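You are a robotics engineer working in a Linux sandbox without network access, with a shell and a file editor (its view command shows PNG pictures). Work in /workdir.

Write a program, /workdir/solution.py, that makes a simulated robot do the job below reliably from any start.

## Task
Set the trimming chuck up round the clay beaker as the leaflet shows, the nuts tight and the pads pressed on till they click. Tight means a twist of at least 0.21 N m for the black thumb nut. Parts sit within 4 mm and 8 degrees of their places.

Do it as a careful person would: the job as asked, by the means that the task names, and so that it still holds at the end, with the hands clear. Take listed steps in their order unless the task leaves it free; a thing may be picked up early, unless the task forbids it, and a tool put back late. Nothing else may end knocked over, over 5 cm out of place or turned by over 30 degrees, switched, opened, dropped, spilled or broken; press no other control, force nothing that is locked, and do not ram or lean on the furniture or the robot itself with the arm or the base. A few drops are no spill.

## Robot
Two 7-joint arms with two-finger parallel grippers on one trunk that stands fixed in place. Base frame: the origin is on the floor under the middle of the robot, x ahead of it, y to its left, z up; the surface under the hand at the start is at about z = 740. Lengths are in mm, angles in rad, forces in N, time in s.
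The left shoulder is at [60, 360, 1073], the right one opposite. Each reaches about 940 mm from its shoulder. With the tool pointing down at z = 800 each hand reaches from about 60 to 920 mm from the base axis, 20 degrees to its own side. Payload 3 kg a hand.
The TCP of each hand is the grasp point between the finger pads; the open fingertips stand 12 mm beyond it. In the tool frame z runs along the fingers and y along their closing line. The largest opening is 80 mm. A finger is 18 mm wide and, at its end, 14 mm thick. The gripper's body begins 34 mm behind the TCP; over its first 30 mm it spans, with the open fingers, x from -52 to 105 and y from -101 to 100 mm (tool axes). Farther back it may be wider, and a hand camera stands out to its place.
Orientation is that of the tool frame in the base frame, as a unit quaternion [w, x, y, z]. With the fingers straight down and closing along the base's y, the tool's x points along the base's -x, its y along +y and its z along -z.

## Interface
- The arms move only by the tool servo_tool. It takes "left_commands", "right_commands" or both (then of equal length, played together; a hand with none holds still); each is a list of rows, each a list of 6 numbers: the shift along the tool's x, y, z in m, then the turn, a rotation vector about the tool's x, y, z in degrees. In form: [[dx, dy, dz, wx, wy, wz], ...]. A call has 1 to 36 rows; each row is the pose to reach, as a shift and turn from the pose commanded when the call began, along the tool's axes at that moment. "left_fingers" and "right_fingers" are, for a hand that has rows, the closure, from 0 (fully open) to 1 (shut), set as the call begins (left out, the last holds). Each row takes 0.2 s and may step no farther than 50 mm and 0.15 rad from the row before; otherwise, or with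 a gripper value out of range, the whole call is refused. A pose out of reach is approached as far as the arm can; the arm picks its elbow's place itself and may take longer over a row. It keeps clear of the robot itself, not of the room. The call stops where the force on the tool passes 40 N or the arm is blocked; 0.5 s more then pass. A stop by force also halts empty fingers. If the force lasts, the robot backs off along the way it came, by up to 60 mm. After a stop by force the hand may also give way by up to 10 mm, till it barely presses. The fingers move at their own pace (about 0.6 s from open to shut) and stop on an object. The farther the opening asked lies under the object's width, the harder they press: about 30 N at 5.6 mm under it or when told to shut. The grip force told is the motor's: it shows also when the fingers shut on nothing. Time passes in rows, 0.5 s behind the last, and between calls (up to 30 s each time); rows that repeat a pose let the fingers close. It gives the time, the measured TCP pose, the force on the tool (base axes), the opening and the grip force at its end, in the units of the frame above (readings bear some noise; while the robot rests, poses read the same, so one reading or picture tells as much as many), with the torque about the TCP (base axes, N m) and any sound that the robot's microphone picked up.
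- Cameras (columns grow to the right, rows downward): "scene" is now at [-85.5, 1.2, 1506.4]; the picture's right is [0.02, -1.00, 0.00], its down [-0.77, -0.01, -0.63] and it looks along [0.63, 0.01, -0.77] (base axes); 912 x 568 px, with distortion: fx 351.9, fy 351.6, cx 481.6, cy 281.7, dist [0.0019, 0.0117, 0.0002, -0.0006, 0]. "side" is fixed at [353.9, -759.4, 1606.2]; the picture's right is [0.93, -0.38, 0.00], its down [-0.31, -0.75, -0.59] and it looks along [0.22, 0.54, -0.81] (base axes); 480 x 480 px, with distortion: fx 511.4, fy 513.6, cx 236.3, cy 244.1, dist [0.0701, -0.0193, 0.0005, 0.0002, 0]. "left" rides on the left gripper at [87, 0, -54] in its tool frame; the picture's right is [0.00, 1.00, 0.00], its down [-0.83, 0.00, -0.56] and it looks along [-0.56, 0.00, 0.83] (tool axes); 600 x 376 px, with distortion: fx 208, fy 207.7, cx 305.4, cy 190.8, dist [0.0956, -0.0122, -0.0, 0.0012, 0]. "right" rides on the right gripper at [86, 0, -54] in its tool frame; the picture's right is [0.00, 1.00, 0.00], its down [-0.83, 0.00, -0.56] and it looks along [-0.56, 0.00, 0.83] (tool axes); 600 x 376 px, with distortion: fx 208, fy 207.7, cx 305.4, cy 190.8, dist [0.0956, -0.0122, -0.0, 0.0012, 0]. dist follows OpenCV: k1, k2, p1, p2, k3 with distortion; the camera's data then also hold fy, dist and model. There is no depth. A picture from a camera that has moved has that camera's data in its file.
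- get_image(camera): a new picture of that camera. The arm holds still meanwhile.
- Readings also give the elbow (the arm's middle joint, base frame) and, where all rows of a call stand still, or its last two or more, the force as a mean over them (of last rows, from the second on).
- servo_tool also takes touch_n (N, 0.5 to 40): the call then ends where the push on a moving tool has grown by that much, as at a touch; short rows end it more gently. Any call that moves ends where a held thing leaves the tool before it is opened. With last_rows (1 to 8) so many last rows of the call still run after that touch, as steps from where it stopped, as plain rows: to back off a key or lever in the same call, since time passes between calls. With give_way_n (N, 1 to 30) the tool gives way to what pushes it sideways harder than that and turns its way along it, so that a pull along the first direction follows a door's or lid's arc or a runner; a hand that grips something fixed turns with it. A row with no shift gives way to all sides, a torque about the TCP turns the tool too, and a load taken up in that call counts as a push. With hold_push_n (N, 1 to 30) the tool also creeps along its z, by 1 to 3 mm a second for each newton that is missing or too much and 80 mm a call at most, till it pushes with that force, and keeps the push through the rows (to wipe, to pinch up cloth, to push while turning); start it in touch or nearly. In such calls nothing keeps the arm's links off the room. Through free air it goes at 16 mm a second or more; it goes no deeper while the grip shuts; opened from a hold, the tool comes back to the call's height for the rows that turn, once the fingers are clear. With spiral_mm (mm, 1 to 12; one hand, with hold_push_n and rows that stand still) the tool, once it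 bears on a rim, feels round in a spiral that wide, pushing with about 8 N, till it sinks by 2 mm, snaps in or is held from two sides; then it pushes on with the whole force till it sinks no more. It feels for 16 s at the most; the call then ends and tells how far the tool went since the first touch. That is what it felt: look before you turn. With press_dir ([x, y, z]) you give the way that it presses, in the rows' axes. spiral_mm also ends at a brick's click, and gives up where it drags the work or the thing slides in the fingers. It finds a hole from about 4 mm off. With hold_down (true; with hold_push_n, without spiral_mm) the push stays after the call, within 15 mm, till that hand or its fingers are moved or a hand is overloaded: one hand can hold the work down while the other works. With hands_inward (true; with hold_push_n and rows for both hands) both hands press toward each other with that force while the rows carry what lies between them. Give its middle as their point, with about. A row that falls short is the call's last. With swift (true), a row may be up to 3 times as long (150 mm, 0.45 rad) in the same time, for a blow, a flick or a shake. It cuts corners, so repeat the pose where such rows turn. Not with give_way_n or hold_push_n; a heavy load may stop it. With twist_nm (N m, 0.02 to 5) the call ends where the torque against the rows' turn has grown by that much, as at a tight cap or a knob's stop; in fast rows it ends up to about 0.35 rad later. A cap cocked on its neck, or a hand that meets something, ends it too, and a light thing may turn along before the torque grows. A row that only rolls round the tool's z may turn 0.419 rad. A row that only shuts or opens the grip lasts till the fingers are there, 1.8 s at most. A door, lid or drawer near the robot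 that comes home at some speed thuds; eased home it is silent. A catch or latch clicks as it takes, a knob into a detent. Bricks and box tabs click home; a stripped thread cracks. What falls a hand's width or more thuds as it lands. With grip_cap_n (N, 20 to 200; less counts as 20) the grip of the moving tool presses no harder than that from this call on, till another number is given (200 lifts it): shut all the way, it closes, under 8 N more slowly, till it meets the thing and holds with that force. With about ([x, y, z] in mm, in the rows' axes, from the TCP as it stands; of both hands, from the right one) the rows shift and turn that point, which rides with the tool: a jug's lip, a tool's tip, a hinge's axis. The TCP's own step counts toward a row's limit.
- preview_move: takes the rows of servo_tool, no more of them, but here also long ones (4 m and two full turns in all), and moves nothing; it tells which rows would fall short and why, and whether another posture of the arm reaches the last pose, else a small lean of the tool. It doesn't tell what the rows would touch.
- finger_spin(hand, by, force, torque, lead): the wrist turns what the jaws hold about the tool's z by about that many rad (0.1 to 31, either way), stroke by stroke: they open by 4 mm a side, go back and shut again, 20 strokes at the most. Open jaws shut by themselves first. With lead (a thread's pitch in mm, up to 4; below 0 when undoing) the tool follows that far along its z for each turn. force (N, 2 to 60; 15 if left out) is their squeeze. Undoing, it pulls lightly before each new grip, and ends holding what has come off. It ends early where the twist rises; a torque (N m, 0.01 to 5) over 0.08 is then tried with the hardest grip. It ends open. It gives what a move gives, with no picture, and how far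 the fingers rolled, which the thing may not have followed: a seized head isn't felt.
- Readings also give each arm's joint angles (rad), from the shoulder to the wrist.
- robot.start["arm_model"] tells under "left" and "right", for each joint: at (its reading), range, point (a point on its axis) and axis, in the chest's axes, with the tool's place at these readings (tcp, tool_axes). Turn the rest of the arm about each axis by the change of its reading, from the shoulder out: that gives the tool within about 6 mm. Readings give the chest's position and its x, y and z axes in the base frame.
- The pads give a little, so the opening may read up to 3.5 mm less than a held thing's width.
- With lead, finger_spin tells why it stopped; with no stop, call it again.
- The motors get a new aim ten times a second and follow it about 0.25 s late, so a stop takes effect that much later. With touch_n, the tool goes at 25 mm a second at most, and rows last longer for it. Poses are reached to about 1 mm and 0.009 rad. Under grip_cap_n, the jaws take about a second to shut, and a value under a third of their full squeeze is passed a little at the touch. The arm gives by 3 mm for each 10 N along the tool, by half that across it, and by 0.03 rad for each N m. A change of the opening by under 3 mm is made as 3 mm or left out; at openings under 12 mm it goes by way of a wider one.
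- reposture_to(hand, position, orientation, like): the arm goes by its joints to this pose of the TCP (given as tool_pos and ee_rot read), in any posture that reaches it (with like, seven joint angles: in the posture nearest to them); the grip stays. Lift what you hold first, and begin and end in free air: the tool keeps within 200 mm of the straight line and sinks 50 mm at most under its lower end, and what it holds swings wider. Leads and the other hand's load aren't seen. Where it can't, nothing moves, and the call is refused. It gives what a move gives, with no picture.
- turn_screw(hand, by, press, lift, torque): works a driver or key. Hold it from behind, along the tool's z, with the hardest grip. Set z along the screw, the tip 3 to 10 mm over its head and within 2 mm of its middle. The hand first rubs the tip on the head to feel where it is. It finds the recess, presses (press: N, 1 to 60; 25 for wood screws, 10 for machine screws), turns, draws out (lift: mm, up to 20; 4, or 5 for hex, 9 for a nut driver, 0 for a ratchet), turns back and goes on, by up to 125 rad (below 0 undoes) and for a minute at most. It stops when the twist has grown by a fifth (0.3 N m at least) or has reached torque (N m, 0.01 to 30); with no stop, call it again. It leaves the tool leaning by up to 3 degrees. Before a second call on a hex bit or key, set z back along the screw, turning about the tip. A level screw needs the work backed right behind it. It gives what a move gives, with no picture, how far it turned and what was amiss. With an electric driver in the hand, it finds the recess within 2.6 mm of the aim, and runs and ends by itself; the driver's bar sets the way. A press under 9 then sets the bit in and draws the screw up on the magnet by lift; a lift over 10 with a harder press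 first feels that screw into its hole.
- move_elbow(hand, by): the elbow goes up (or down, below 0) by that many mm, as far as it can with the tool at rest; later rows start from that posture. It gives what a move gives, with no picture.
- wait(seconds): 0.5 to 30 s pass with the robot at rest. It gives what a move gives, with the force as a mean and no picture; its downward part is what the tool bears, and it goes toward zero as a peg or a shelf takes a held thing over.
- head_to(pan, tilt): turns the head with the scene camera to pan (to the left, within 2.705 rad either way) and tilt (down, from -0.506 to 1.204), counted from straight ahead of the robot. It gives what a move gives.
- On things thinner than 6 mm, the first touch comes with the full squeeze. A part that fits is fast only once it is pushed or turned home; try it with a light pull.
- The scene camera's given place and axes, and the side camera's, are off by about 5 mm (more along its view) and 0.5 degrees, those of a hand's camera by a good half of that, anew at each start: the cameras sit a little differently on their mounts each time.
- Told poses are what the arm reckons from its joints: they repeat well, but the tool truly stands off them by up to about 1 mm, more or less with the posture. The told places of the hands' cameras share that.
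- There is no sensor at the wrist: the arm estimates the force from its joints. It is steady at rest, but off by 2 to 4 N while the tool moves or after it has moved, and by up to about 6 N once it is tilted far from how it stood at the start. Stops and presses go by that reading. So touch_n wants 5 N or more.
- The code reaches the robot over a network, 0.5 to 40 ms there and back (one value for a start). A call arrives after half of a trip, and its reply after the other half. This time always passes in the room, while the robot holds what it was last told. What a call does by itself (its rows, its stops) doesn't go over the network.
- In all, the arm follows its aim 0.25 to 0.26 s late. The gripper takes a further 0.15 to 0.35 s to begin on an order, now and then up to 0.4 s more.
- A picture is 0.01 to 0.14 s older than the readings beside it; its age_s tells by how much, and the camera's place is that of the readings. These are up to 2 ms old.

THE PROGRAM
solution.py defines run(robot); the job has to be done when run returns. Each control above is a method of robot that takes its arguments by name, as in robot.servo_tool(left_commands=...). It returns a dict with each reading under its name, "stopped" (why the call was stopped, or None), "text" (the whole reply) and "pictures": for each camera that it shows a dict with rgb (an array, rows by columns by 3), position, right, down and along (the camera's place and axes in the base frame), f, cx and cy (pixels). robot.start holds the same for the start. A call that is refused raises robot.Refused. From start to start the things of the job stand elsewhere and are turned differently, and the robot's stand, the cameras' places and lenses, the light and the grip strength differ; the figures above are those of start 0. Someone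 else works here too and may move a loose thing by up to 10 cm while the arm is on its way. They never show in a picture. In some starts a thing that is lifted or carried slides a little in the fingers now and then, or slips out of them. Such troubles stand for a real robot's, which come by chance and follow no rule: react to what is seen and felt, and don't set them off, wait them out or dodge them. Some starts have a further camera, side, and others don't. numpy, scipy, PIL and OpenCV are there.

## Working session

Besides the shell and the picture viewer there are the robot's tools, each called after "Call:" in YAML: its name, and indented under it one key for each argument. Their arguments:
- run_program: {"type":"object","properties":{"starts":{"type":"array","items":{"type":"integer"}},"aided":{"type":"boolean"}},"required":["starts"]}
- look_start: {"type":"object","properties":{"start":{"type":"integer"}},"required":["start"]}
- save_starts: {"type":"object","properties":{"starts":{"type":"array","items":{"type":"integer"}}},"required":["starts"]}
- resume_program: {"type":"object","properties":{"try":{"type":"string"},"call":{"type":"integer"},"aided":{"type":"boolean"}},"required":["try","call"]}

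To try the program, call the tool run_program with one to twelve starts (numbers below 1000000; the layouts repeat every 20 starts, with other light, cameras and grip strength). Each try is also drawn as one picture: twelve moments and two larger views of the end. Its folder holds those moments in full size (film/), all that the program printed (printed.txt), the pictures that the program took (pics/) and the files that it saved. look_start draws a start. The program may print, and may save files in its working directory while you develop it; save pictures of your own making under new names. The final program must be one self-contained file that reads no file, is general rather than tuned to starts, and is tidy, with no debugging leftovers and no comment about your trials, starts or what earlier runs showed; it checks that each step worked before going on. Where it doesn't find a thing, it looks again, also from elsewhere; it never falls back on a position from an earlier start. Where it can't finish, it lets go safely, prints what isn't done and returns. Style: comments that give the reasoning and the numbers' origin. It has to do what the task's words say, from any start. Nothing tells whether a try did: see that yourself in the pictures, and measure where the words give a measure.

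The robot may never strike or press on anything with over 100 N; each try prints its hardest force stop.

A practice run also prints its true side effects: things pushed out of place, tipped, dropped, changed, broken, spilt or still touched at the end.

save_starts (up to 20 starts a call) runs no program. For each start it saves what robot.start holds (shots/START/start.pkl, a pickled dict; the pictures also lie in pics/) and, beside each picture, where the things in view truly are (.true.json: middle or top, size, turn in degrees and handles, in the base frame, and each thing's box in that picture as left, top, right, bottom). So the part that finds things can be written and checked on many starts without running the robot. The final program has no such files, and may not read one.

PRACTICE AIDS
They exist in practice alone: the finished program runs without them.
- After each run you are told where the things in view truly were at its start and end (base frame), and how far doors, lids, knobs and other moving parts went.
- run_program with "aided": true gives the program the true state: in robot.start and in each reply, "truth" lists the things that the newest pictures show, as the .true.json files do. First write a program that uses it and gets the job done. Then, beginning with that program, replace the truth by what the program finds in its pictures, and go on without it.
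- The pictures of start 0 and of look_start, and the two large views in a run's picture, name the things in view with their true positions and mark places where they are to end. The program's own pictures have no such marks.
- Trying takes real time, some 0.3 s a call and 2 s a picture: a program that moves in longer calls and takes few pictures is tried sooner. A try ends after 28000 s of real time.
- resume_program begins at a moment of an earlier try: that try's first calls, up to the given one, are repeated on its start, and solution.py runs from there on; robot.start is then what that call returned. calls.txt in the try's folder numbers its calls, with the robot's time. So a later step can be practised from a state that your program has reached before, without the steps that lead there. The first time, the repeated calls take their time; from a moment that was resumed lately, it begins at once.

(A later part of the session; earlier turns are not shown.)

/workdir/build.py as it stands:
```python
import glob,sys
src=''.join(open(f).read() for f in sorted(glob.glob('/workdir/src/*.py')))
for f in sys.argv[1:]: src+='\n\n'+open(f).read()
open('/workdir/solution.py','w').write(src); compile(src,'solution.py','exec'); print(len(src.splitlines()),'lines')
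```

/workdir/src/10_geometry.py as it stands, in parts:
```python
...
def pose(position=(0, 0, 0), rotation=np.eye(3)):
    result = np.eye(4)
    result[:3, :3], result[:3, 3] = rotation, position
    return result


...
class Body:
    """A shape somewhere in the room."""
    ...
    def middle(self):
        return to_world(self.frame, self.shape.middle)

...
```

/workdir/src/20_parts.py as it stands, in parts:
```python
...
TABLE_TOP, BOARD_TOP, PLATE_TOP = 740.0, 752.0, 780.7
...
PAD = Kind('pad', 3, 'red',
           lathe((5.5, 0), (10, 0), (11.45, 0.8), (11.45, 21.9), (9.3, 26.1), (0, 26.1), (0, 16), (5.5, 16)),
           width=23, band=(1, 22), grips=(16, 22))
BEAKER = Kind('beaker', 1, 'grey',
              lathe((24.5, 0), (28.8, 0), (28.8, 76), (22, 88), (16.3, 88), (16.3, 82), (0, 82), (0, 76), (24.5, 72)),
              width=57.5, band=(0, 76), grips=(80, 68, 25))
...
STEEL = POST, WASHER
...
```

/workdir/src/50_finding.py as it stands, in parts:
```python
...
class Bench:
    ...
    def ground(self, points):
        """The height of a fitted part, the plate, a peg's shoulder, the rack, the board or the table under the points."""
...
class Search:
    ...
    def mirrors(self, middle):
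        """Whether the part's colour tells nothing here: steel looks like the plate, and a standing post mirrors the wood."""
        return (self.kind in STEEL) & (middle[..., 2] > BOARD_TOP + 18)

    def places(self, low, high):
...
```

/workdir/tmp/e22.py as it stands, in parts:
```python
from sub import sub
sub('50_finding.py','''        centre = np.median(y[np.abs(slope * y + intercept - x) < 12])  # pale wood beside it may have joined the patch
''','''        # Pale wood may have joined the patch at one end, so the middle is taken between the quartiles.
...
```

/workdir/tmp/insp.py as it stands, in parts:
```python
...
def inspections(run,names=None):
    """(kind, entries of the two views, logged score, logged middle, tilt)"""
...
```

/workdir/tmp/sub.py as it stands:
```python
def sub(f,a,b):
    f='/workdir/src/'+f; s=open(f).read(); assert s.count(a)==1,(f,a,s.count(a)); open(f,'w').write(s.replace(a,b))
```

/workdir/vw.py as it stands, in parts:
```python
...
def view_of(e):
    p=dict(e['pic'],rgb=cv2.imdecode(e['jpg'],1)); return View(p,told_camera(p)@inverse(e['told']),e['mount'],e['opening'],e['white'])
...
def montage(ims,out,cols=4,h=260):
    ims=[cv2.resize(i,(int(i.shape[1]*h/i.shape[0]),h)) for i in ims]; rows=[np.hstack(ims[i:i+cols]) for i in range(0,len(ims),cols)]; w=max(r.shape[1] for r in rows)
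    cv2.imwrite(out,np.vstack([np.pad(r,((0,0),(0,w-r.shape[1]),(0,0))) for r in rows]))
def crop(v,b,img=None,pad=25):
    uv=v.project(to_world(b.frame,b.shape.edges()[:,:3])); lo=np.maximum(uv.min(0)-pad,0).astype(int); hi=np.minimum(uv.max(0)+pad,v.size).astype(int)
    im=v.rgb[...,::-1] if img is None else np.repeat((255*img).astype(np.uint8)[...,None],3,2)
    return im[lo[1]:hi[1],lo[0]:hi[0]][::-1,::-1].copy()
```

```bash
cd /workdir && cat src/70_looking.py src/80_job.py | cut -c1-200 | tail -c +29001; cat src/20_parts.py; cat tmp/reinsp.py; cat tmp/insp.py; cat dbg.py; cat slip.py
```

```text
    raise Mishap('the thumb nut is stiff before it is down')
        return True

    def heard_click(self):
        """Whether anything has clicked since a part was last picked up."""
        return any('snap' in sound or 'click' in sound for arm in self.arms for sound in arm.heard)

    def press_pad(self, pad):
        """Presses the pad down with shut fingertips, harder and harder till it clicks. That may take 25 N."""
        if not self.heard_click():
            arm, tool = plan_push(self.bench, self.arms, pad.top)
            self.travel(arm, shifted(tool, 20 * Z), 0)
            arm.move(shifted(tool, 4 * Z), row_shift=6)
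            arm.trim(shifted(tool, 2 * Z))
            for force in (14, 20, 25, 30, 30):
                if not self.heard_click():
                    arm.press(arm.tool, force, 3)
            arm.lift(25)
        return True

    def finish(self):
        self.empty_hands()
        for arm in self.arms:
            self.park(arm)


def run(robot):
    job = Job(robot)
    try:
        job.set_up_chuck()
        print('The chuck is set up.')
    except Exception as reason:  # whatever it is, the hands still have to be emptied and cleared
        fitted = collections.Counter(body.kind.name for body in job.bench.fitted) if job.bench else {}
        print(f'Not finished: {reason}. Fitted so far: {dict(fitted)}.')
    try:
        job.finish()
    except Exception as reason:
        print(f'The hands could not be cleared: {reason}.')


# ----------------------------------------------------------------------------
# The kit and the gripper, as measured in pictures.
# A part's origin is the middle of its foot, and its z points up once it is set up.
# ----------------------------------------------------------------------------

TABLE_TOP, BOARD_TOP, PLATE_TOP = 740.0, 752.0, 780.7
SEAT = 1.3  # parts come to rest this far above the plate's top as the cameras see it
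STUD_CIRCLE, STUD_HEIGHT, PIN_HEIGHT = 94.3, 44.5, 30.2
JAW_STUD_HOLE, JAW_POST_HOLE = 22.5, -29.1
STATIONS = [pose(rotation=turn(Z, degrees)) for degrees in (0, 120, 240)]


def lathe(*outline):
    return Shape(Lathe(outline))


def rod(radius, height, at=(0, 0, 0)):
    return Lathe([(0, 0), (radius, 0), (radius, height - 1), (radius - 1, height), (0, height)], at)


PINS = [rod(4, PIN_HEIGHT)] + [rod(3.9, STUD_HEIGHT, to_world(station, STUD_CIRCLE * X)) for station in STATIONS]
RAILS = [Block((45.9, side * 15.4, 0), (109.6, side * 18, 5), station) for station in STATIONS for side in (1, -1)]
PINS_AND_RAILS = Shape(*PINS, *RAILS)
PLATE = Shape(Lathe([(0, -11.4), (120, -11.4), (120, 0), (0, 0)]), *PINS, *RAILS, spacing=3)


def ramp(value, low, high):
    return np.clip((value - low) / (high - low), 0, 1)


# How well a pixel fits a colour, from 0 to 1. Red and yellow are log ratios of red to green and of green
# to blue, with the plate as white (the bench's wood has about 0.17 and 0.22); light is the log ratio to the wood.
COLOURS = {
    'blue': lambda red, yellow, light: ramp(-yellow, 0.1, 0.3) * ramp(-red, 0, 0.15),
    'red': lambda red, yellow, light: ramp(red, 0.5, 0.7),
    'orange': lambda red, yellow, light: ramp(red, 0.35, 0.5),
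    'brass': lambda red, yellow, light: ramp(yellow - red, 0.45, 0.7),
    'tan': lambda red, yellow, light: (ramp(red + yellow, 0.55, 0.72) * ramp(-red, -0.7, -0.55)
                                       * ramp(red - yellow, -0.9, -0.7)),
    'grey': lambda red, yellow, light: ramp(-red - yellow, -0.27, -0.15) * ramp(yellow, -0.25, -0.12),
    'black': lambda red, yellow, light: COLOURS['grey'](red, yellow, light) * ramp(-light, -0.1, 0.2),
    'white': lambda red, yellow, light: np.maximum(ramp(-red - yellow, -0.42, -0.25) * ramp(light, 0.15, 0.4),
                                                   COLOURS['grey'](red, yellow, light) * ramp(light, -0.5, -0.2)),
}


class Kind:
    """A kind of part. The fingers hold it by a band of heights, where it is widest, with the TCP at one of `grips`."""

    def __init__(self, name, count, colour, shape, width, band, grips, reversible=False):
        self.name, self.count, self.colour, self.shape = name, count, colour, shape
        self.width, self.band, self.grips, self.reversible = width, band, grips, reversible
        self.shade = 'grey' if colour in ('black', 'white') else colour  # what its colour may be taken for


MAT = Kind('cork mat', 1, 'tan', lathe((4.6, 0), (28.8, 0), (28.8, 11), (4.6, 11)),
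           width=58, band=(0, 12), grips=(14,), reversible=True)
CONE = Kind('cone', 1, 'tan', lathe((4.5, 0), (22.5, 0), (22.5, 12), (15.5, 36.8), (4.5, 36.8)),
            width=45, band=(0, 13), grips=(15,))
JAW = Kind('jaw', 3, 'blue',
           Shape(Block((-40.5, -14, 0), (40.5, 14, 17.6), bores=((JAW_POST_HOLE, 5.3), (JAW_STUD_HOLE, 4.6)))),
           width=28, band=(0, 18), grips=(18.5,), reversible=True)
WASHER = Kind('washer', 3, 'white', lathe((5.1, 0), (12, 0), (12, 3.4), (5.1, 3.4)),
              width=24, band=(0, 4), grips=(10.5, 8), reversible=True)
NUT = Kind('thumb nut', 3, 'black', lathe((3.9, 0), (8.5, 0), (8.5, 5.8), (14.7, 5.8), (14.7, 16.7), (3.9, 16.7)),
           width=29, band=(6, 17), grips=(15,))
POST = Kind('post', 3, 'grey', lathe((0, 0), (3.8, 0), (4.85, 1.2), (4.85, 68.8), (3.8, 70), (0, 70)),
            width=10, band=(1, 69), grips=(58, 65, 46, 35, 24, 12, 5), reversible=True)
PAD = Kind('pad', 3, 'red',
           lathe((5.5, 0), (10, 0), (11.45, 0.8), (11.45, 21.9), (9.3, 26.1), (0, 26.1), (0, 16), (5.5, 16)),
           width=23, band=(1, 22), grips=(16, 22))
BEAKER = Kind('beaker', 1, 'grey',
              lathe((24.5, 0), (28.8, 0), (28.8, 76), (22, 88), (16.3, 88), (16.3, 82), (0, 82), (0, 76), (24.5, 72)),
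              width=57.5, band=(0, 76), grips=(80, 68, 25))
SPINNER = Kind('spinner', 1, 'brass',
               lathe((0, 0), (12.6, 0), (14.1, 2.5), (14.1, 16.6), (12.6, 19.4), (7.9, 19.4), (6.5, 17.4), (0, 17.4)),
               width=28, band=(0, 16), grips=(19,))
STEEL = POST, WASHER

# The table and the kit's board, round the plate's middle, with the rack for the posts and the pegs for the washers.
TABLE_LOW, TABLE_HIGH = np.array([-220, -675]), np.array([550, 675])
BOARD_LOW, BOARD_HIGH = np.array([-180, -370]), np.array([140, 370])
RACK_HOLES = [(90, y, 0) for y in (-190, -245, -300)]
PEGS = [(15, y, 0) for y in (-170, -220, -270)]
RACK = Shape(Block((-324, -110, 0), (-166, -70, 22), pose(rotation=turn(Z, 90)), [(y, 5.5) for _, y, _ in RACK_HOLES]))
PEG = lathe((0, 0), (7, 0), (7, 12), (3.5, 12), (3.5, 19), (0, 19))
# A tall shelf unit stands at the table's far right corner; the block keeps the hand some 30 mm off it.
SHELVES = Shape(Block((290, -1600, -750), (700, -670, 1300)), spacing=200)
# The leaflet is an A3 card that leans back by 34 degrees; the block is a little larger and steeper.
LEAFLET = Shape(Block((0, -225, 0), (40, 225, 315), pose(rotation=turn(Y, 31))), spacing=50)


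@functools.cache
def fingers(opening):
    """Both fingers in the tool frame: the pads, and the shanks that splay out behind them."""
    pieces = ((9, 0, 14, -7, 12), (10, 4, 22, -20, -7), (11, 10, 27, -36, -20))
    return Shape(*[Block((-x, side * (opening / 2 + inner), back), (x, side * (opening / 2 + outer), front))
                   for x, inner, outer, back, front in pieces for side in (1, -1)])


# The gripper's body, the box on its back, the camera, its stalk and the wrist's flange.
HAND = Shape(Block((-24, -102, -60), (24, 102, -34)), Block((-31, -102, -113), (31, 102, -60)),
             Block((-52, -17, -84), (-25, 17, -47)),
             Block((-14, -21, -14), (14, 21, 14), pose((95, 0, -67), turn(Y, -34))),
             Block((-40, -12, -8), (30, 12, 8), pose((62, 0, -82), turn(Y, -25))),
             Block((-42, -42, -160), (42, 42, -113)))
HAND_SKIN = np.vstack([block.skin(9) for block in HAND.solids])


@functools.cache
def finger_skin(opening):
    return np.vstack([block.skin(4.7) for block in fingers(opening).solids])


def finger_edges(opening):
    """The lines on the finger pads that the hand's own camera sees clearly, as edge samples."""
    lines = (((8.54, 1.5, 9.72), (8.54, 12, 9.72)), ((-8.54, 3, -5.56), (-8.54, 7, -5.56)),
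             ((8.54, 9.46, -2.5), (8.54, 9.46, 10.5)), ((-7, 8.2, -5.56), (7, 8.2, -5.56)),
             ((8.54, 14.5, -2.5), (8.54, 14.3, 10.5)))
    ends = [(np.array(line) + opening / 2 * Y) * (1, side, 1) for line in lines for side in (1, -1)]
    return np.vstack([edge_samples(np.linspace(a, b, 10), unit(b - a), X, X, CREASE) for a, b in ends])
"""re-run logged inspections with the current sources; prints differences"""
from insp import *
tot=0; T=0; D=[]
for run in sum((sorted(glob.glob(f'runs/{p}*')) for p in sys.argv[1:]),[]):
    run=run[5:]
    for kind,es,sc,mid,t in inspections(run,os.environ.get('K') and os.environ['K'].split(',')):
        V=[view_of(e) for e in es]; B=bench_of(es[-1]); part=min((b for b in B.loose if b.kind is kind),key=lambda b:np.linalg.norm(b.middle-mid)); t0=time.time()
        S=Search(B,kind,V,B.things(part),part.middle[2]); s,b=S.part_at(part.middle,[part]); b=S.measured(b); T+=time.time()-t0; tot+=1; D.append(s-sc)
        tt=angle(b.axis,Z); dt=abs(tt-t) if not kind.reversible else min(abs(tt-t),abs(180-tt-t))
        if max(s,sc)>0.4 and (abs(s-sc)>0.06 or np.linalg.norm(b.middle-mid)>1.5 or dt>6):
            tr=min((x for x in es[-1]['truth'] or [] if 'centre' in x),key=lambda x:np.linalg.norm(x['centre']-mid),default=None)
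            print(run[-8:],es[-1]['n'],kind.name,f'{sc:.2f}>{s:.2f}',mid,(b.middle-mid).round(1),f't{t}>{tt:.0f}',tr and np.linalg.norm(tr['centre']-mid)<20 and ((tr['centre']-mid).round(),tr['tilt']) or '',flush=True)
print(tot,'inspections',f'{T/tot:.1f}s each, mean change {np.mean(D):.3f}')
from vw import *
import re
def inspections(run,names=None):
    """(kind, entries of the two views, logged score, logged middle, tilt)"""
    E=loadv(run); L=open(f'runs/{run}/log.txt').read().split('\n'); pics=[]
    for l in L:
        if '. pic' in l: pics.append(int(l[:4]))
        m=re.match(r'\s*(\d+)\s+= (-?[\d.]+) ([a-z ]+)\[(.*?)\] t(\d+)',l)
        if m and (not names or m.group(3) in names) and all(n in E for n in pics[-2:]):
            yield KINDS[m.group(3)],[E[n] for n in pics[-2:]],float(m.group(2)),np.array(m.group(4).split(),float),int(m.group(5))


# ---- development logging (not part of the final program)
import sys as _sys, time as _time, pickle as _pickle
np.set_printoptions(precision=1,suppress=True,linewidth=200)
_LOG=open('log.txt','w'); _N=[0,0]; _ST={'depth':0,'truth':None}
def log(*a): print(f'{_N[0]:4d}'+' '*_ST['depth'],*a,file=_LOG,flush=True)
def _nm(x):
    if isinstance(x,Plan): return f'{x.arm.side} {x.part.kind.name} at {x.part.middle} cost {x.cost:.1f} lean {angle(x.pick[:3,2],-Z):.0f} b {angle((inverse(x.part.frame)@x.pick)[:3,2],-Z):.0f} open {x.opening} to {x.frame[:3,3]}'
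    if isinstance(x,Body): return f'{x.kind.name if x.kind else "-"}{x.middle} t{angle(x.axis,Z):.0f}'
    if isinstance(x,Arm): return x.side
    if isinstance(x,Place): return f'{x.kind.name}@{x.frame[:3,3]}'
    if isinstance(x,(float,np.floating)): return f'{x:.2f}'
    if isinstance(x,(View,np.ndarray)): return ''
    return str(x)[:60]
def _wrap(cls,name):
    f=getattr(cls,name)
    def g(self,*a,**k):
        log('>',name,*map(_nm,a)); _ST['depth']+=1; t=_time.process_time()
        try:
            r=f(self,*a,**k)
            if r is not None: log('=',_nm(r),*([_nm(a[0])] if name=='inspect' else []),*_AG[:4]); _AG.clear()
            return r
        except Exception as e: log('!!',repr(e),*_AG[:6]); _AG.clear(); raise
        finally: _ST['depth']-=1
    setattr(cls,name,g)
for _n in ('take_stock','inspect','calibrate'): _wrap(Lookout,_n)
for _n in ('move_toward','take','put','confirm','tighten','press_pad','fit_pad','set_aside','lay_down'): _wrap(Job,_n)
def _tight(self,nut,place,f=Job.tighten):
    _ST['st']=[]
    try: return f(self,nut,place)
    finally: log('strokes',''.join(_ST['st']),'nut z',nut.frame[2,3].round(1))
Job.tighten=_tight
def _look(self,arm,*more,f=Job.look_at_chuck):
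    b=[x.frame.copy() for x in (self.bench.plate,*more) if x.shape]; v=f(self,arm,*more); B=self.bench
    o=B.things()+([arm.held()] if arm.load else [])
    log('chuck',*[f'{x.kind.name if x.kind else "plate"} {strain_of(x.frame,f0,x.shape.middle)} a{agreement(x,[v],[y for y in o if y is not x]):.2f}' for x,f0 in zip(dict.fromkeys(x for x in (B.plate,*more) if x.shape),b)])
    return v
Job.look_at_chuck=_look
def _hold(self,arm,view,missed,f=Job.measure_hold):
    b=arm.load.frame; f(self,arm,view,missed); h=arm.held(); t=''
    if h.kind is PAD: h.shape=Shape(Squashed(*PAD.shape.solids, arm.load.frame[1, :3], min(arm.opening / PAD.width, 1)))
    if _ST['truth']:
        c=min(_ST['truth'],key=lambda t:np.linalg.norm(h.middle-t.get('centre',(0,0,0)))); t=f"truth {h.middle-c['centre']} tilt {angle(h.axis,Z):.1f}/{c.get('tilt')}" if np.linalg.norm(h.middle-c['centre'])<15 else ''
    log('hold',strain_of(arm.load.frame,b,h.shape.middle),f'a{agreement(h,[view]):.2f}',t)
Job.measure_hold=_hold
def _score(self,body,views,f=Search.score):
    r=f(self,body,views)
    if _sys._getframe(1).f_code.co_name=='take': log('last look',f'{r:.2f}',_nm(body))
    return r
Search.score=_score
_AG=[]
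def _agree(*a,f=agreement,**k):
    r=f(*a,**k); n=[_sys._getframe(i).f_code.co_name for i in (1,2)]
    if n[0]=='confirm' or n[0]=='<listcomp>' and n[1]=='confirm' or 'tighten' in n and n[0]=='<lambda>' or n[0]=='calibrate': _AG.append(f'{r:.2f}@{a[0].frame[2,3]:.0f}')
    return r
agreement=_agree
class _Robot:
    def __init__(s,r): s.r=r; s.start=r.start; s.Refused=r.Refused
    def __getattr__(s,name):
        def g(**k):
            _N[0]+=1
            r=getattr(s.r,name)(**k)
            if 'truth' in r: _ST['truth']=r['truth']
            if name=='get_image':
                _N[1]+=1; h=k['camera']; p=r['pictures'][h]
                if h!='scene' and _ST.get('job'):
                    J=_ST['job']; a=J.arms[h=='right']; B=J.bench
                    if _N[1]%80==0: _ST['pk']=open(f'views{_N[1]}.pkl','wb')
                    _pickle.dump(dict(by=[b.frame for b in B.bystanders if b.shape is LEAFLET],pic={x:y for x,y in p.items() if x!='rgb'},jpg=cv2.imencode('.png',np.asarray(p['rgb']))[1],side=h,mount=a.mount,told=a.told_mount,white=a.white,opening=a.opening,truth=r.get('truth'),
                        load=a.load and (a.load.kind.name,a.load.frame),plate=B.plate.frame,board=B.board,loose=[(b.kind.name,b.frame) for b in B.loose],fitted=[(b.kind.name,b.frame) for b in B.fitted],n=_N[0]),_ST['pk']); _ST['pk'].flush()
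                log('. pic',_N[1],h); return r
            h='left' if 'left_commands' in k or k.get('hand')=='left' else 'right'
            ex=[l[:150] for l in r['text'].split('\n') if l.startswith(('heard','stopped')) or 'spiral' in l or 'short' in l or 'touch' in l]
            o={x:(round(y,2) if isinstance(y,float) else y) for x,y in k.items() if not x.endswith('commands') and x!='press_dir'}
            if 'twist_nm' in k: _ST.setdefault('st',[]).append('S' if r['stopped'] else '-')
            if name!='head_to': log('.',name[:5],h[0],len(k.get(h+'_commands',[])),f"t{r['t']:.0f}",np.array(r[h+'_tool_pos']),'F',np.array(r[h+'_force']),f"Tz{r[h+'_torque'][2]:.2f} w{r[h+'_opening']} y{heading(qp(r[h+'_ee_rot'])[:,1])-90:.2f}",o or '',ex or '')
            return r
        return g
def qp(q): return Rotation.from_quat([*q[1:],q[0]]).as_matrix()
def _init(self,robot,f=Lookout.__init__): f(self,robot); _ST['job']=self; _ST['pk']=open('views.pkl','wb')
Lookout.__init__=_init
def run(robot,f=run):
    t=_time.process_time()
    f(_Robot(robot)); print('calls',_N,'cpu',round(_time.process_time()-t))
def _setup(self,f=Job.set_up_chuck):
    import traceback
    try: f(self)
    except Exception as e:
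        if not isinstance(e,(Unfinished,Mishap)): print('CRASH',traceback.format_exc()[-700:])
        raise
Job.set_up_chuck=_setup

# ---- development only: lets parts go at random points of their way, to practise the recovery
_P=0.3
def _put(self,arm,place,spin=np.eye(4),f=Job.put):
    rng=_ST.setdefault('rng',np.random.default_rng(int(abs(self.robot.start['left_tool_pos'][0])*10)+int(self.robot.start['pictures']['left']['rgb'].sum())))
    _ST['slip']=None
    if rng.random()<{POST:1.3,PAD:0.9}.get(arm.load.kind,0.6)*_P and not _ST.get('just'):
        _ST['slip']=dict(at=(place.frame@spin@inverse(arm.load.frame))[:2,3],d=rng.choice([3,rng.uniform(10,100),rng.uniform(10,150),rng.uniform(100,300),1000]),late=rng.random()<.5)
    _ST['just']=bool(_ST['slip'])
    try: return f(self,arm,place,spin)
    finally: _ST['slip']=None
Job.put=_put
def _play(self,poses,opening=None,f=Arm.play,**o):
    s=_ST.get('slip')
    if self.load and s:
        idx=[i for i,p in enumerate(poses) if np.linalg.norm(p[:2,3]-s['at'])<s['d']]
        if idx and s['d']==3 and s['late']: s['late']=False
        elif idx:
            k=len(poses)-1 if s['d']==3 or idx[0]==0 else max(idx[0]-2,0)
            if k: f(self,poses[:k])
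            kind=self.load.kind; self.load=None; log('INJECT',kind.name,f"d{s['d']:.0f}",self.tool[:3,3])
            f(self,poses[k:k+4],kind.width+8); self.robot.wait(seconds=1.0); f(self,[self.tool],0); raise Slipped('injected '+kind.name)
    return f(self,poses,opening,**o)
Arm.play=_play
```

```bash
cd /workdir && W=170 sh lg 035_start210 1670 1720 | head -60; cat vw.py; cat tmp/sub.py 2>/dev/null | head -20
```

```text
1674   last look 0.74 beaker[558.  460.9 768. ] t89
1679  > put left beaker@[665.3  25.6 794.2] 
1682   INJECT beaker d209 [661.   40.7 974. ]
1684   . wait r 0 t3128 [ 381.2 -579.4 1049.4] F [-1.3  0.6 -0.1] Tz0.08 w0.0 y-0.23 {'seconds': 1.0} 
1687   = False
1687  > confirm left beaker@[665.3  25.6 794.2] False
1689   > inspect beaker[666.8  26.4 837.9] t0 beaker[667.5  28.8 840.6] t1 beaker[667.   26.8 844.6] t0 beaker[666.7  26.2 848.4] t0 beaker[667.1  26.9 851.6] t0 beaker[6
1695    = 0.00 beaker[666.8  26.4 837.9] t0 0.66@794 0.52@797 0.38@801 0.27@804
1695   !! Mishap('the beaker is not plainly in its place')
1695  !! Mishap('the beaker is not plainly in its place')
1695 > take_stock
from dev import *
KINDS={k.name:k for k in (MAT,CONE,JAW,WASHER,NUT,POST,PAD,BEAKER,SPINNER)}
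def loadv(run):
    out={}
    for name in sorted(glob.glob(f'runs/{run}/views*.pkl')):
        f=open(name,'rb')
        while True:
            try: e=pickle.load(f)
            except Exception: break
            out[e['n']]=e
    out=dict(sorted(out.items()))
    return out
def view_of(e):
    p=dict(e['pic'],rgb=cv2.imdecode(e['jpg'],1)); return View(p,told_camera(p)@inverse(e['told']),e['mount'],e['opening'],e['white'])
def bench_of(e):
    B=Bench(Body(PLATE,e['board'])); B.plate.frame=e['plate']; B.bystanders=[Body(LEAFLET,f) for f in e.get('by',())]
    B.loose=[Body(KINDS[n].shape,f,KINDS[n]) for n,f in e['loose']]; B.fitted=[Body(KINDS[n].shape,f,KINDS[n]) for n,f in e['fitted']]; return B
def held_of(e,v): return Body(KINDS[e['load'][0]].shape,v.tool@e['load'][1],KINDS[e['load'][0]])
def near(B,p): return min(B.loose+B.fitted,key=lambda b:np.linalg.norm(b.middle-p))
def montage(ims,out,cols=4,h=260):
    ims=[cv2.resize(i,(int(i.shape[1]*h/i.shape[0]),h)) for i in ims]; rows=[np.hstack(ims[i:i+cols]) for i in range(0,len(ims),cols)]; w=max(r.shape[1] for r in rows)
    cv2.imwrite(out,np.vstack([np.pad(r,((0,0),(0,w-r.shape[1]),(0,0))) for r in rows]))
def crop(v,b,img=None,pad=25):
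    uv=v.project(to_world(b.frame,b.shape.edges()[:,:3])); lo=np.maximum(uv.min(0)-pad,0).astype(int); hi=np.minimum(uv.max(0)+pad,v.size).astype(int)
    im=v.rgb[...,::-1] if img is None else np.repeat((255*img).astype(np.uint8)[...,None],3,2)
    return im[lo[1]:hi[1],lo[0]:hi[0]][::-1,::-1].copy()
def sub(f,a,b):
    f='/workdir/src/'+f; s=open(f).read(); assert s.count(a)==1,(f,a,s.count(a)); open(f,'w').write(s.replace(a,b))
```

```bash
cd /workdir && cat src/30_vision.py | cut -c1-170
```

```text
# ----------------------------------------------------------------------------
# Fitting shapes to pictures
# ----------------------------------------------------------------------------

# Edges are sought in brightness and two colour differences. The latter count more,
# because shadows and wood grain hardly show in them.
EDGE_CHANNELS = np.array([[0.3, 0.5, 0.2], [0.9, -0.9, 0.0], [-0.4, -0.4, 0.8]], np.float32)


def told_camera(picture):
    axes = np.column_stack([picture['right'], picture['down'], picture['along']])
    return pose(picture['position'], Rotation.from_matrix(axes).as_matrix())


def sample(image, uv):
    """The image at sub-pixel places, for any array of places."""
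    flat = uv.reshape(-1, 2).astype(np.float32)
    padded = np.resize(flat, (-(-len(flat) // 1024), 1024, 2))
    values = cv2.remap(image, padded, None, cv2.INTER_LINEAR, borderMode=cv2.BORDER_REPLICATE)
    return values.reshape((-1,) + image.shape[2:])[:len(flat)].reshape(uv.shape[:-1] + image.shape[2:])


def hidden(eye, points, bodies, margin=-0.3):
    """Which points, seen from the eye, lie behind one of the bodies, or come within the margin of doing so."""
    result = np.zeros(len(points), bool)
    length = np.linalg.norm(eye - points, axis=1)
    way = (eye - points) / length[:, None]
    for body in bodies:
        along = np.sum((body.middle - points) * way, 1)
        miss = np.linalg.norm(points + along[:, None] * way - body.middle, axis=1)
        reach = body.shape.radius + max(margin, 0)
        ask = np.flatnonzero((miss < reach) & (along > -reach) & ~result)
        if len(ask):
            first = np.maximum(along[ask] - reach, 1.0 + 2 * max(margin, 0))
            last = np.maximum(np.minimum(along[ask] + reach, length[ask]), first)
            t = np.linspace(first, last, min(int(reach) + 8, 90), axis=1)
            path = points[ask, None] + t[..., None] * way[ask, None]
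            result[ask] = body.distance(path, within=max(margin, 0) + 0.1).min(1) < margin
    return result


class View:
    """A picture with its camera; for a hand's camera also the tool's pose and the fingers, which hide things."""

    def __init__(self, picture, tool=None, mount=None, opening=0.0, white=np.ones(3)):
        self.frame = told_camera(picture) if tool is None else tool @ mount
        self.tool, self.opening, self.white, self.tints = tool, opening, white, {}
        self.screens = [] if tool is None else [Body(fingers(round(opening)), tool)]
        self.focal = np.array([picture['f'], picture.get('fy', picture['f'])])
        self.centre = np.array([picture['cx'], picture['cy']])
        self.lens = np.array(picture.get('dist', np.zeros(5)), float)
        self.rgb = np.asarray(picture['rgb'])
        self.size = np.array(self.rgb.shape[1::-1])
        self.channels = cv2.GaussianBlur(self.rgb.astype(np.float32) @ EDGE_CHANNELS.T, (0, 0), 0.6)

    @property
    def eye(self):
        return self.frame[:3, 3]

    def project(self, points):
        p = to_local(self.frame, points)
        x, y = (p[..., i] / np.maximum(p[..., 2], 1e-3) for i in (0, 1))
        k1, k2, p1, p2, k3 = self.lens
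        r2 = np.minimum(x * x + y * y, 4.0)  # the lens's polynomial folds back far outside the picture
        gain = 1 + r2 * (k1 + r2 * (k2 + r2 * k3))
        x, y = np.clip(x, -4, 4), np.clip(y, -4, 4)
        bent = [x * gain + 2 * p1 * x * y + p2 * (r2 + 2 * x * x), y * gain + 2 * p2 * x * y + p1 * (r2 + 2 * y * y)]
        return np.stack(bent, -1) * self.focal + self.centre

    def on_level(self, height):
        """For each pixel, the point of this level that lies behind it."""
        flat = (np.mgrid[:self.size[0], :self.size[1]].T - self.centre) / self.focal
        flat = cv2.undistortPoints(flat.reshape(-1, 1, 2), np.eye(3), self.lens).reshape(flat.shape)
        rays = flat @ self.frame[:3, :2].T + self.frame[:3, 2]
        return self.eye + rays * (height - self.eye[2]) / np.minimum(rays[..., 2:], -1e-3)

    def likeness(self, colour):
        """A picture of how well each pixel fits the colour."""
        key = colour, tuple(self.white)
        if key not in self.tints:
            logs = np.log(cv2.GaussianBlur(self.rgb.astype(np.float32), (0, 0), 0.8) / self.white + 6)
            red, yellow = logs[..., 0] - logs[..., 1], logs[..., 1] - logs[..., 2]
            wood = (np.abs(red - 0.17) < 0.08) & (np.abs(yellow - 0.22) < 0.13)
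            light = logs[..., 1] - np.median(logs[..., 1][wood] if wood.mean() > 0.02 else logs[..., 1])
            self.tints[key] = COLOURS[colour](red, yellow, light).astype(np.float32)
        return self.tints[key]

    def cover(self, bodies, grown=0):
        """A picture that is 1 where these bodies would be seen."""
        mask = np.zeros(self.size[::-1], np.uint8)
        for body in bodies:
            for points in body.shape.hulls:
                points = to_world(body.frame, points)
                points = points[to_local(self.frame, points)[:, 2] > 5]
                if len(points) > 2:
                    cv2.fillConvexPoly(mask, cv2.convexHull(np.round(8 * self.project(points)).astype(np.int32)), 1, shift=3)
        return cv2.dilate(mask, np.ones((2 * grown + 1,) * 2)) if grown else mask

    def contains(self, uv, margin=3):
        return ((uv > margin) & (uv < self.size - 1 - margin)).all(-1)

    def facing_edges(self, body, coarse):
        """Indices of the edge samples that the body shows to this camera."""
        edges = body.shape.edges(coarse)
        toward = to_local(body.frame, self.eye) - edges[:, :3]
        first, second = (np.sum(toward * edges[:, i:i + 3], 1) > 0 for i in (6, 9))
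        index = np.flatnonzero(np.where(edges[:, 12] == CREASE, first | second, first ^ second))
        return index[~hidden(self.eye, to_world(body.frame, edges[index, :3]), [body])]

    def visible_edges(self, body, others=(), coarse=False):
        """Those of them that are in the picture and that nothing hides."""
        index = self.facing_edges(body, coarse)
        points = to_world(body.frame, body.shape.edges(coarse)[index, :3])
        keep = self.contains(self.project(points))
        keep[keep] = ~hidden(self.eye, points[keep], [*others, *self.screens], margin=0.7)
        return index[keep]

    def edge_clarity(self, body, shifts, mask):
        """How clear a step lies under each of the body's edge samples, for each shift of it; NaN where none can be seen."""
        edges = body.shape.edges(True)[self.facing_edges(body, True)]
        points, ahead = to_world(body.frame, edges[:, :3]), to_world(body.frame, edges[:, :3] + edges[:, 3:6])
        normal = unit(self.project(ahead) - self.project(points))[:, ::-1] * (1, -1)
        uv = self.project(points + shifts[:, None])
        first, second = (sample(self.channels, uv + side * normal) for side in (1.2, -1.2))
        step = np.linalg.norm(first - second, axis=-1) / ((first[..., 0] + second[..., 0]) / 2 + 25)
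        return np.where(self.contains(uv) & (sample(mask, uv) == 0), step ** 2 / (step ** 2 + 0.1 ** 2), np.nan)

    def gleam(self, middles, axes, mask):
        """The same for the bright streak between two dark ones, at some places along each of these lying posts."""
        across = self.project(middles + unit(np.cross(axes, middles - self.eye))) - self.project(middles)
        uv = self.project(middles[:, None] + np.linspace(-30, 30, 7)[:, None] * axes[:, None])
        light = sample(self.rgb.min(-1), uv + np.linspace(-5.4, 5.4, 9)[:, None, None, None] * across[:, None]) + np.float32(25)
        flanks = np.maximum(np.minimum.accumulate(light), np.minimum.accumulate(light[::-1])[::-1])
        ridge = (light / flanks - 1)[2:-2].max(0)
        return np.where(self.contains(uv) & (sample(mask, uv) == 0), ridge ** 2 / (ridge ** 2 + 0.2 ** 2), np.nan)

    def edge_marks(self, frame, edges, reach):
        """Looks across each edge sample for the picture's edge, about `reach` pixels either way.

        Gives the sample's place, the pixels that it crosses per mm of motion (a vector),
        the pixels to go, and how clear that edge is, from 0 to 1.
        """
        points = to_world(frame, edges[:, :3])
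        uv = self.project(points)
        slopes = np.stack([self.project(points + 0.1 * axis) - uv for axis in (X, Y, Z)], -1) / 0.1
        tangent = unit(np.einsum('nij,nj->ni', slopes, edges[:, 3:6] @ frame[:3, :3].T))
        normal = tangent[:, ::-1] * (1, -1)
        count = int(np.ceil(4 * reach)) + 3
        offsets = np.arange(-count, count + 1) * 0.5
        line = uv[:, None] + offsets[:, None] * normal[:, None]
        profile = sum(sample(self.channels, line + side * tangent[:, None]) for side in (-1, 0, 1)) / 3
        # A step counts relative to the brightness round it, so shaded edges weigh as lit ones do.
        step = np.linalg.norm(profile[:, 2:] - profile[:, :-2], axis=2) / (profile[..., 0].mean(1)[:, None] + 25)
        peak = (step[:, 1:-1] >= step[:, 2:]) & (step[:, 1:-1] > step[:, :-2])
        merit = peak * np.sqrt(step[:, 1:-1]) * np.exp(-0.5 * (offsets[2:-2] / reach) ** 2)
        best, rows = merit.argmax(1), np.arange(len(points))
        before, top, after = (step[rows, best + i] for i in range(3))
        offset = offsets[best + 2] + 0.25 * np.clip((after - before) / np.maximum(2 * top - before - after, 1e-6), -1, 1)
        clarity = peak[rows, best] * top ** 2 / (top ** 2 + 0.05 ** 2)
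        return points, np.einsum('ni,nij->nj', normal, slopes), offset, clarity


def motion_rows(points, gain, origin):
    """Pixels crossed per mm of shift along, and per degree of turn about, the base axes at the origin."""
    return np.column_stack([gain, np.radians(np.cross(points - origin, gain))])


def moved(frame, motion, origin):
    rotation = turn(motion[3:])
    return pose(origin + motion[:3] + rotation @ (frame[:3, 3] - origin), rotation @ frame[:3, :3])


def robust_solve(rows, offsets, clarity, reach, stiffness, strain):
    """Least squares in which stray edges fade out and springs hold the motion near -strain."""
    motion = np.zeros(rows.shape[1])
    for scale in (1.0, 0.7, 0.5, 0.4):
        # Neighbouring samples err together, so each counts as a measure of only 1.2 pixels' worth.
        weights = clarity / (1 + ((offsets - rows @ motion) / (scale * reach)) ** 2) ** 2 / 1.2 ** 2
        weighted = rows.T * weights
        motion = np.linalg.solve(weighted @ rows + stiffness, weighted @ offsets - stiffness @ strain)
    return motion


def springs(shift, rotation, axes=np.eye(3)):
    """Stiffness of a belief that is good to so many mm along, and degrees about, these axes."""
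    result = np.zeros((6, 6))
    for block, spread in ((slice(0, 3), shift), (slice(3, 6), rotation)):
        result[block, block] = axes / np.broadcast_to(spread, 3) ** 2 @ axes.T
    return result


def strain_of(frame, rest, middle):
    """How far a body has shifted and turned from its pose of rest, at its middle."""
    return np.r_[to_world(frame, middle) - to_world(rest, middle), turn_vector(frame[:3, :3] @ rest[:3, :3].T)]


def fit(body, views, stiffness, others=(), reaches=(3, 2, 1.3, 1), coarse=False):
    """The body, moved till its edges lie on those of the pictures. Springs tie it to where it was."""
    body, rest, edges = Body(body.shape, body.frame, body.kind), body.frame, body.shape.edges(coarse)
    for reach in reaches:
        marks = [view.edge_marks(body.frame, edges[index], reach)
                 for view in views if len(index := view.visible_edges(body, others, coarse))]
        if not marks:
            break
        points, gain, offsets, clarity = (np.concatenate(column) for column in zip(*marks))
        motion = robust_solve(motion_rows(points, gain, body.middle), offsets, clarity, reach, stiffness,
                              strain_of(body.frame, rest, body.shape.middle))
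        body.frame = moved(body.frame, motion, body.middle)
    return body


def agreement(body, views, others=(), coarse=False, slack=0.7):
    """The share of the body's visible edges that the pictures bear out, to about `slack` pixels."""
    edges = body.shape.edges(coarse)
    marks = [view.edge_marks(body.frame, edges[index], 2 * slack)[2:]
             for view in views if len(index := view.visible_edges(body, others, coarse))]
    if not marks:
        return 0.0
    offsets, clarity = (np.concatenate(column) for column in zip(*marks))
    return np.sum(clarity * np.exp(-0.5 * (offsets / slack) ** 2)) / (len(offsets) + 5)


def calibrate(views, mount, plate):
    """The true mount of a hand camera and the plate's pose, from views of the plate and the fingers.

    The fingers tie the camera to the tool; the plate, seen from several sides, fixes its turn.
    """
    told, first = mount, pose((*plate.frame[:2, 3], PLATE_TOP), turn(Z, heading(plate.frame[:3, 0])))
    stiffness = linalg.block_diag(springs(3, 0.25), springs((8, 8, 0.07), (0.03, 0.03, 3)))
    plate, edges = Body(PLATE, first), PLATE.edges()

    def camera_rows(view, points, gain):
        rows = -motion_rows(points, gain, view.eye)
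        return (rows.reshape(-1, 3) @ view.tool[:3, :3]).reshape(-1, 6)

    def finger_match(shift):
        total = 0
        for view in views:
            view.frame = view.tool @ mount
            _, _, offsets, clarity = view.edge_marks(view.tool @ pose(-shift), finger_edges(view.opening), 1.5)
            total += np.sum(clarity * np.exp(-0.5 * (offsets / 1.2) ** 2))
        return total

    for stage, reach in enumerate((9, 7, 5, 4, 3, 2, 2, 1.5, 1.2, 1, 1)):
        if stage == 5:
            # The fingers' lines lie close together, so first try shifts across the line of sight.
            trials = [mount[:3, :3] @ (a, b, 0) for a in np.arange(-4, 4.1) for b in np.arange(-6, 6.1)]
            mount = shifted(mount, max(trials, key=finger_match))
        rows, offsets, clarity = [], [], []
        for view in views:
            view.frame = view.tool @ mount
            points, gain, offset, clear = view.edge_marks(plate.frame, edges[view.visible_edges(plate)], reach)
            rows.append(np.hstack([camera_rows(view, points, gain), motion_rows(points, gain, plate.frame[:3, 3])]))
            offsets.append(offset)
            clarity.append(clear)
            if stage >= 5:
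                points, gain, offset, clear = view.edge_marks(view.tool, finger_edges(view.opening), reach)
                rows.append(np.hstack([camera_rows(view, points, gain), np.zeros((len(points), 6))]))
                offsets.append(offset)
                clarity.append(3 * clear)
        strain = np.r_[strain_of(mount, told, np.zeros(3)), strain_of(plate.frame, first, np.zeros(3))]
        motion = robust_solve(np.vstack(rows), np.concatenate(offsets), np.concatenate(clarity), reach, stiffness, strain)
        mount = moved(mount, motion[:6], mount[:3, 3])
        plate.frame = moved(plate.frame, motion[6:], plate.frame[:3, 3])
    for view in views:
        view.frame = view.tool @ mount
    return mount, plate
```

```bash
cd /workdir && cat > tmp/e1.py <<'E'
from sub import sub
sub('50_finding.py','''        """Whether the part's colour tells nothing here: steel looks like the plate, and a standing post mirrors the wood."""
        return (self.kind in STEEL) & (middle[..., 2] > BOARD_TOP + 18)
''','''        """Whether the part's colour tells nothing here: steel and clay look like the plate; a standing post mirrors the wood."""
        return self.bench.ground(middle) > PLATE_TOP if self.kind is BEAKER else self.kind in STEEL and middle[2] > BOARD_TOP + 18
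''')
E
./py tmp/e1.py && ./py build.py dbg.py && cat dev.py && K=beaker ./py tmp/reinsp.py 035_start210; W=170 sh lg 035_start218 1 2000 | grep -n -i washer | tail -50
```

```text
2278 lines
import glob,pickle,sys,time
import numpy as np
np.set_printoptions(precision=2,suppress=True,linewidth=160)
import os
_here=os.path.dirname(os.path.abspath(__file__))
for _f in sorted(glob.glob(_here+'/'+os.environ.get('SRC','src')+'/*.py')): exec(compile(open(_f).read(),_f,'exec'))
from mont import mont
def load(s): return pickle.load(open(f'{_here}/data/{s}.pkl','rb'))
def qpose(p,q): return pose(p,Rotation.from_quat([q[1],q[2],q[3],q[0]]).as_matrix())
def draw(view,bodies,others=(),sc=4,pad=12,gamma=0.8,box=None):
    uvs=[view.project(to_world(b.frame,b.shape.edges()[view.visible_edges(b,others),:3])) for b in bodies]
    a=np.vstack(uvs)
    if len(a)==0: a=view.centre[None]
    lo=np.maximum(a.min(0)-pad,0).astype(int); hi=np.minimum(a.max(0)+pad,view.size).astype(int)
    if box is not None: lo,hi=np.array(box[:2]),np.array(box[2:])
    im=(255*(view.rgb[lo[1]:hi[1],lo[0]:hi[0],::-1]/255)**gamma).astype(np.uint8)
    if sc<0: sc=-sc/max(hi-lo)
    im=cv2.resize(im,None,fx=sc,fy=sc,interpolation=cv2.INTER_CUBIC)
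    for uv in uvs:
        for p in (uv-lo+0.5)*sc-0.5: cv2.circle(im,tuple(np.round(p*8).astype(int)),5,(0,255,0),-1,cv2.LINE_AA,3)
    return im[::-1,::-1].copy()
class FakeRobot:
    def __init__(s,d): s.start=dict(d['start']); s.start['pictures']={}
def setup(s,h):
    d=load(s); L=[e for e in d['log'] if e['cam']==h]
    ms=[inverse(qpose(e['pos'],e['rot']))@told_camera(e['pic']) for e in L]
    M=pose(np.mean([m[:3,3] for m in ms],0),Rotation.from_matrix([m[:3,:3] for m in ms]).mean().as_matrix())
    V=[]
    for e in L:
        v=View(e['pic'],told_camera(e['pic'])@inverse(M),M,e['opening']); v.tag=e['tag']; v.extra=e['extra']; V.append(v)
    return d,V,M
MO=pickle.load(open(_here+'/data/mounts.pkl','rb'))
def views(s,h):
    d,V,M=setup(s,h)
    for v in V: v.frame=v.tool@MO[s,h][0]
    return d,V
def arms(s):
    st=pickle.load(open(f'{_here}/shots/{s}/start.pkl','rb')); r=type('R',(),dict(start=st))
    return [Arm(r,h) for h in('left','right')]
start210 1695 beaker 0.00>0.64 [666.8  26.4 837.9] [-0.2 -0.5  0.5] t0>0 (array([-1., -1.,  0.]), 0)
start210 1746 beaker 0.00>0.61 [664.8  26.6 838. ] [ 0.4  0.1 -0.6] t1>1 (array([ 1., -2.,  0.]), 0)
256:1265 > move_toward washer@[517.5 157.4 800. ]
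257:1265  > take left washer at [594.   72.8 791.4] cost 2.3 lean 14 b 110 open 35.47951294879124 to [500.8 276.  764.4]
258:1269   last look 0.28 washer[593.8  73.7 791.4] t111
259:1269   > inspect washer[594.   72.8 791.4] t111
260:1276    = 0.42 washer[592.9  72.2 803.9] t73
261:1276   !! Mishap('the washer is not where it was')
262:1276  !! Mishap('the washer is not where it was')
265:1276 > move_toward washer@[517.5 157.4 800. ]
266:1276  > take left washer at [592.9  72.2 803.9] cost 10.4 lean 44 b 30 open 36.0 to [517.5 157.4 800. ]
267:1281   last look 0.03 washer[593.2  70.9 803.9] t73
268:1281   > inspect washer[592.9  72.2 803.9] t73
269:1290    = 0.61 washer[592.6  73.  803.8] t70
270:1300   !! Mishap('the fingers did not get round the washer')
271:1300  !! Mishap('the fingers did not get round the washer')
273:1301  > inspect washer[592.6  73.  803.8] t73
274:1310   = 0.54 washer[590.9  71.5 809.4] t70
276:1310 > move_toward washer@[517.5 157.4 800. ]
277:1310  > take left washer at [590.9  71.5 809.4] cost 9.7 lean 41 b 30 open 36.0 to [517.5 157.4 800. ]
278:1316   last look 0.12 washer[591.   70.4 809.4] t70
279:1316   > inspect washer[590.9  71.5 809.4] t70
280:1325    = 0.32 washer[589.9  71.6 808.9] t65
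281:1333   !! Mishap('the fingers did not get round the washer')
282:1333  !! Mishap('the fingers did not get round the washer')
284:1334  > inspect washer[589.9  71.6 808.9] t70
285:1343   = 0.21 washer[589.9  71.6 808.9] t70
286:1368  > inspect washer[664.8  83.7 802.7] t7
287:1376   = 0.33 washer[664.8  83.7 802.7] t7
288:1403  > inspect washer[664.2  72.4 803.3] t7
289:1412   = 0.37 washer[661.3  72.  813.2] t68
291:1412 > move_toward washer@[517.5 157.  799.9]
292:1412  > take right washer at [661.3  72.  813.2] cost 5.7 lean 53 b 15 open 36.0 to [517.5 157.  799.9]
293:1419   last look 0.35 washer[662.2  71.9 813.2] t68
294:1425   !! Mishap('the fingers did not get round the washer')
295:1425  !! Mishap('the fingers did not get round the washer')
297:1426  > inspect washer[662.2  71.9 813.2] t68
298:1433   = 0.33 washer[660.9  72.6 813.6] t71
300:1433 > move_toward washer@[517.5 157.  799.9]
301:1433  > take right washer at [660.9  72.6 813.6] cost 5.8 lean 61 b 10 open 36.0 to [517.5 157.  799.9]
302:1437   last look 0.18 washer[661.2  73.5 813.6] t71
303:1437   > inspect washer[660.9  72.6 813.6] t71
304:1444    = 0.38 washer[660.4  78.9 804.4] t16
305:1444   !! Mishap('the washer is not where it was')
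306:1444  !! Mishap('the washer is not where it was')
309:1444 > move_toward washer@[517.5 157.  799.9]
310:1444  > take left washer at [660.4  78.9 804.4] cost 3.3 lean 16 b 0 open 36.0 to [517.5 157.  799.9]
311:1451   last look 0.45 washer[659.9  80.3 804.3] t16
312:1456  > put left washer@[517.5 157.  799.9] 
314:1471  > confirm left washer@[517.5 157.4 800.2] True
315:1473   = washer[517.1 157.7 801.6] t0 0.71@800 0.68@802 0.44@806 0.17@810
316:1473  = washer[517.1 157.7 801.6] t0Traceback (most recent call last):
  File "/workdir/tmp/reinsp.py", line 7, in <module>
    V=[view_of(e) for e in es]; B=bench_of(es[-1]); part=min((b for b in B.loose if b.kind is kind),key=lambda b:np.linalg.norm(b.middle-mid)); t0=time.time()
                                                         ~~~^^^^^^^^^^^^^^^^^^^^^^^^^^^^^^^^^^^^^^^^^^^^^^^^^^^^^^^^^^^^^^^^^^^^^^^^^^^^^^^^^^
ValueError: min() iterable argument is empty
```

```bash
cd /workdir && grep -c "pad does not go home" runs/0[23]*/printed.txt | grep -v ":0"; cat tmp/padlog.py; ./py tmp/padlog.py 035_start200 | head -30;  ./py tmp/padlog.py 035_start215 | head -30
```

```text
runs/025_start103/printed.txt:1
runs/029_start140/printed.txt:1
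runs/035_start200/printed.txt:5
runs/035_start215/printed.txt:3
from vw import *
import re
for run in sys.argv[1:]:
    E=loadv(run); print(run); on=False
    for l in open(f'runs/{run}/log.txt'):
        if 'injected pad' in l: on=True
        if not on: continue
        n=int(l[:4]) if l[:4].strip().isdigit() else 0
        m=re.search(r'= ([\d.]+) pad\[(.*?)\] t(\d+)',l)
        if m:
            p=np.array(m.group(2).split(),float); e=E[max(k for k in E if k<=n)]
            t=[(x['tilt']) for x in e['truth'] or [] if 'pad' in x['name'] and np.linalg.norm(x['centre']-p)<12]
            print(' ',n,'seen',m.group(1),p.round(),'t'+m.group(3),'truth',t)
        elif '> take' in l and ' pad ' in l: print(' ',n,'take',l.split('cost')[1].strip()[:70])
        elif '!!' in l and l[4:].startswith('  !!'): print(' ',l.strip()[:60])
        elif 'confirm' in l and 'pad' in l: print(' ',n,'confirm')
035_start200
  1362 seen 0.74 [ 445. -144.  765.] t0 truth [180]
  1362 take 2.1 lean 0 b 0 open 35.0 to [ 545.7 -110.4  836.9]
  1446 seen 0.76 [504. 123. 765.] t180 truth [180]
  1446 take 10.7 lean 47 b 45 open 35.0 to [ 545.  -110.5  837.1]
  1496 seen 0.79 [ 413. -317.  763.] t90 truth []
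  1496 take 11.1 lean 55 b 35 open 35.0 to [ 545.2 -110.2  836.5]
  1520 confirm
  1530 take 0.7 lean 40 b 140 open 35.0 to [499.8 124.9 778.2]
  1558 seen 0.75 [500. 125. 765.] t0 truth [180]
  1558 take 1.5 lean 0 b 0 open 35.0 to [546.8 -37.4 837.5]
  1641 seen 0.75 [499. 124. 765.] t0 truth [180]
  1641 take 1.5 lean 0 b 0 open 35.0 to [547.4 -37.7 837. ]
  1739 seen 0.76 [499. 122. 765.] t0 truth [180]
  1739 take 1.5 lean 0 b 0 open 35.0 to [547.3 -37.6 836.8]
  1791 seen 0.76 [514.  73. 765.] t0 truth [180]
  1791 take 1.5 lean 5 b 5 open 35.0 to [547.5 -36.7 836.9]
  1883 seen 0.76 [500. 124. 765.] t0 truth [180]
  1883 take 1.5 lean 0 b 0 open 35.0 to [547.8 -37.4 836.5]
  1966 seen 0.76 [510. 140. 764.] t90 truth [90]
  1966 take 2.9 lean 10 b 80 open 35.0 to [471.5 -71.9 782. ]
  2003 seen 0.76 [472. -70. 795.] t0 truth [0]
  2003 take 0.6 lean 0 b 0 open 35.0 to [547.3 -36.9 837. ]
  2023 confirm
035_start215
  1245 seen 0.74 [ 665. -252.  765.] t0 truth []
  1245 take 0.8 lean 0 b 0 open 35.0 to [656.4 -74.2 836.5]
  1334 seen 0.80 [508. 125. 765.] t0 truth []
  1334 take 1.4 lean 5 b 5 open 35.0 to [655.7 -75.5 837.4]
  1386 seen 0.84 [ 505. -242.  765.] t0 truth [0]
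  1386 take 1.3 lean 5 b 5 open 35.0 to [654.7 -74.6 836.7]
  1408 confirm
  1419 take 1.5 lean 0 b 0 open 35.0 to [595.  -38.9 836.9]
  1512 seen 0.78 [507. 127. 765.] t0 truth []
  1512 take 1.5 lean 0 b 0 open 35.0 to [595.9 -37.8 836.9]
  1597 seen 0.79 [516. 115. 763.] t91 truth []
  1597 take 1.7 lean 0 b 0 open 35.0 to [596.  -38.1 837.2]
  1622 confirm
  1633 take 2.8 lean 11 b 80 open 35.0 to [521.2 -73.5 782. ]
  1673 seen 0.75 [522. -74. 795.] t0 truth []
  1673 take 0.5 lean 0 b 0 open 35.0 to [ 594.5 -111.2  837.2]
  1693 confirm
  1716 take 1.3 lean 0 b 0 open 35.0 to [510.4 165.2 752. ]
  1742 seen 0.05 [510. 165. 765.] t0 truth []
  1842 seen 0.82 [538.  70. 765.] t0 truth []
  1842 take 1.2 lean 0 b 0 open 35.0 to [ 594.  -111.   836.4]
  1894 seen 0.81 [546.  42. 765.] t0 truth []
  1894 take 4.5 lean 25 b 25 open 35.0 to [ 593.9 -110.6  836.4]
  1920 confirm
```

```bash
cd /workdir && cat > tmp/pd.py <<'E'
from insp import *
ims=[]
for run,ns in (('035_start200',None),):
    for kind,es,sc,mid,t in inspections(run,['pad']):
        tr=[x['tilt'] for x in es[-1]['truth'] or [] if 'pad' in x['name'] and np.linalg.norm(x['centre']-mid)<12]
        if not tr or 20<tr[0]<160: continue
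        b=Body(PAD.shape,pose(mid-PAD.shape.middle),PAD)
        for e in es:
            v=view_of(e); im=cv2.resize(crop(v,b,pad=8),(260,260),interpolation=cv2.INTER_CUBIC); cv2.putText(im,f"{e['n']} true {tr[0]} seen {t}",(3,15),0,0.5,(0,0,0),1); ims.append(im)
montage(ims[:20],'tmp/pd.png',cols=6,h=220)
E
./py tmp/pd.py
```

```text
(no output)
```

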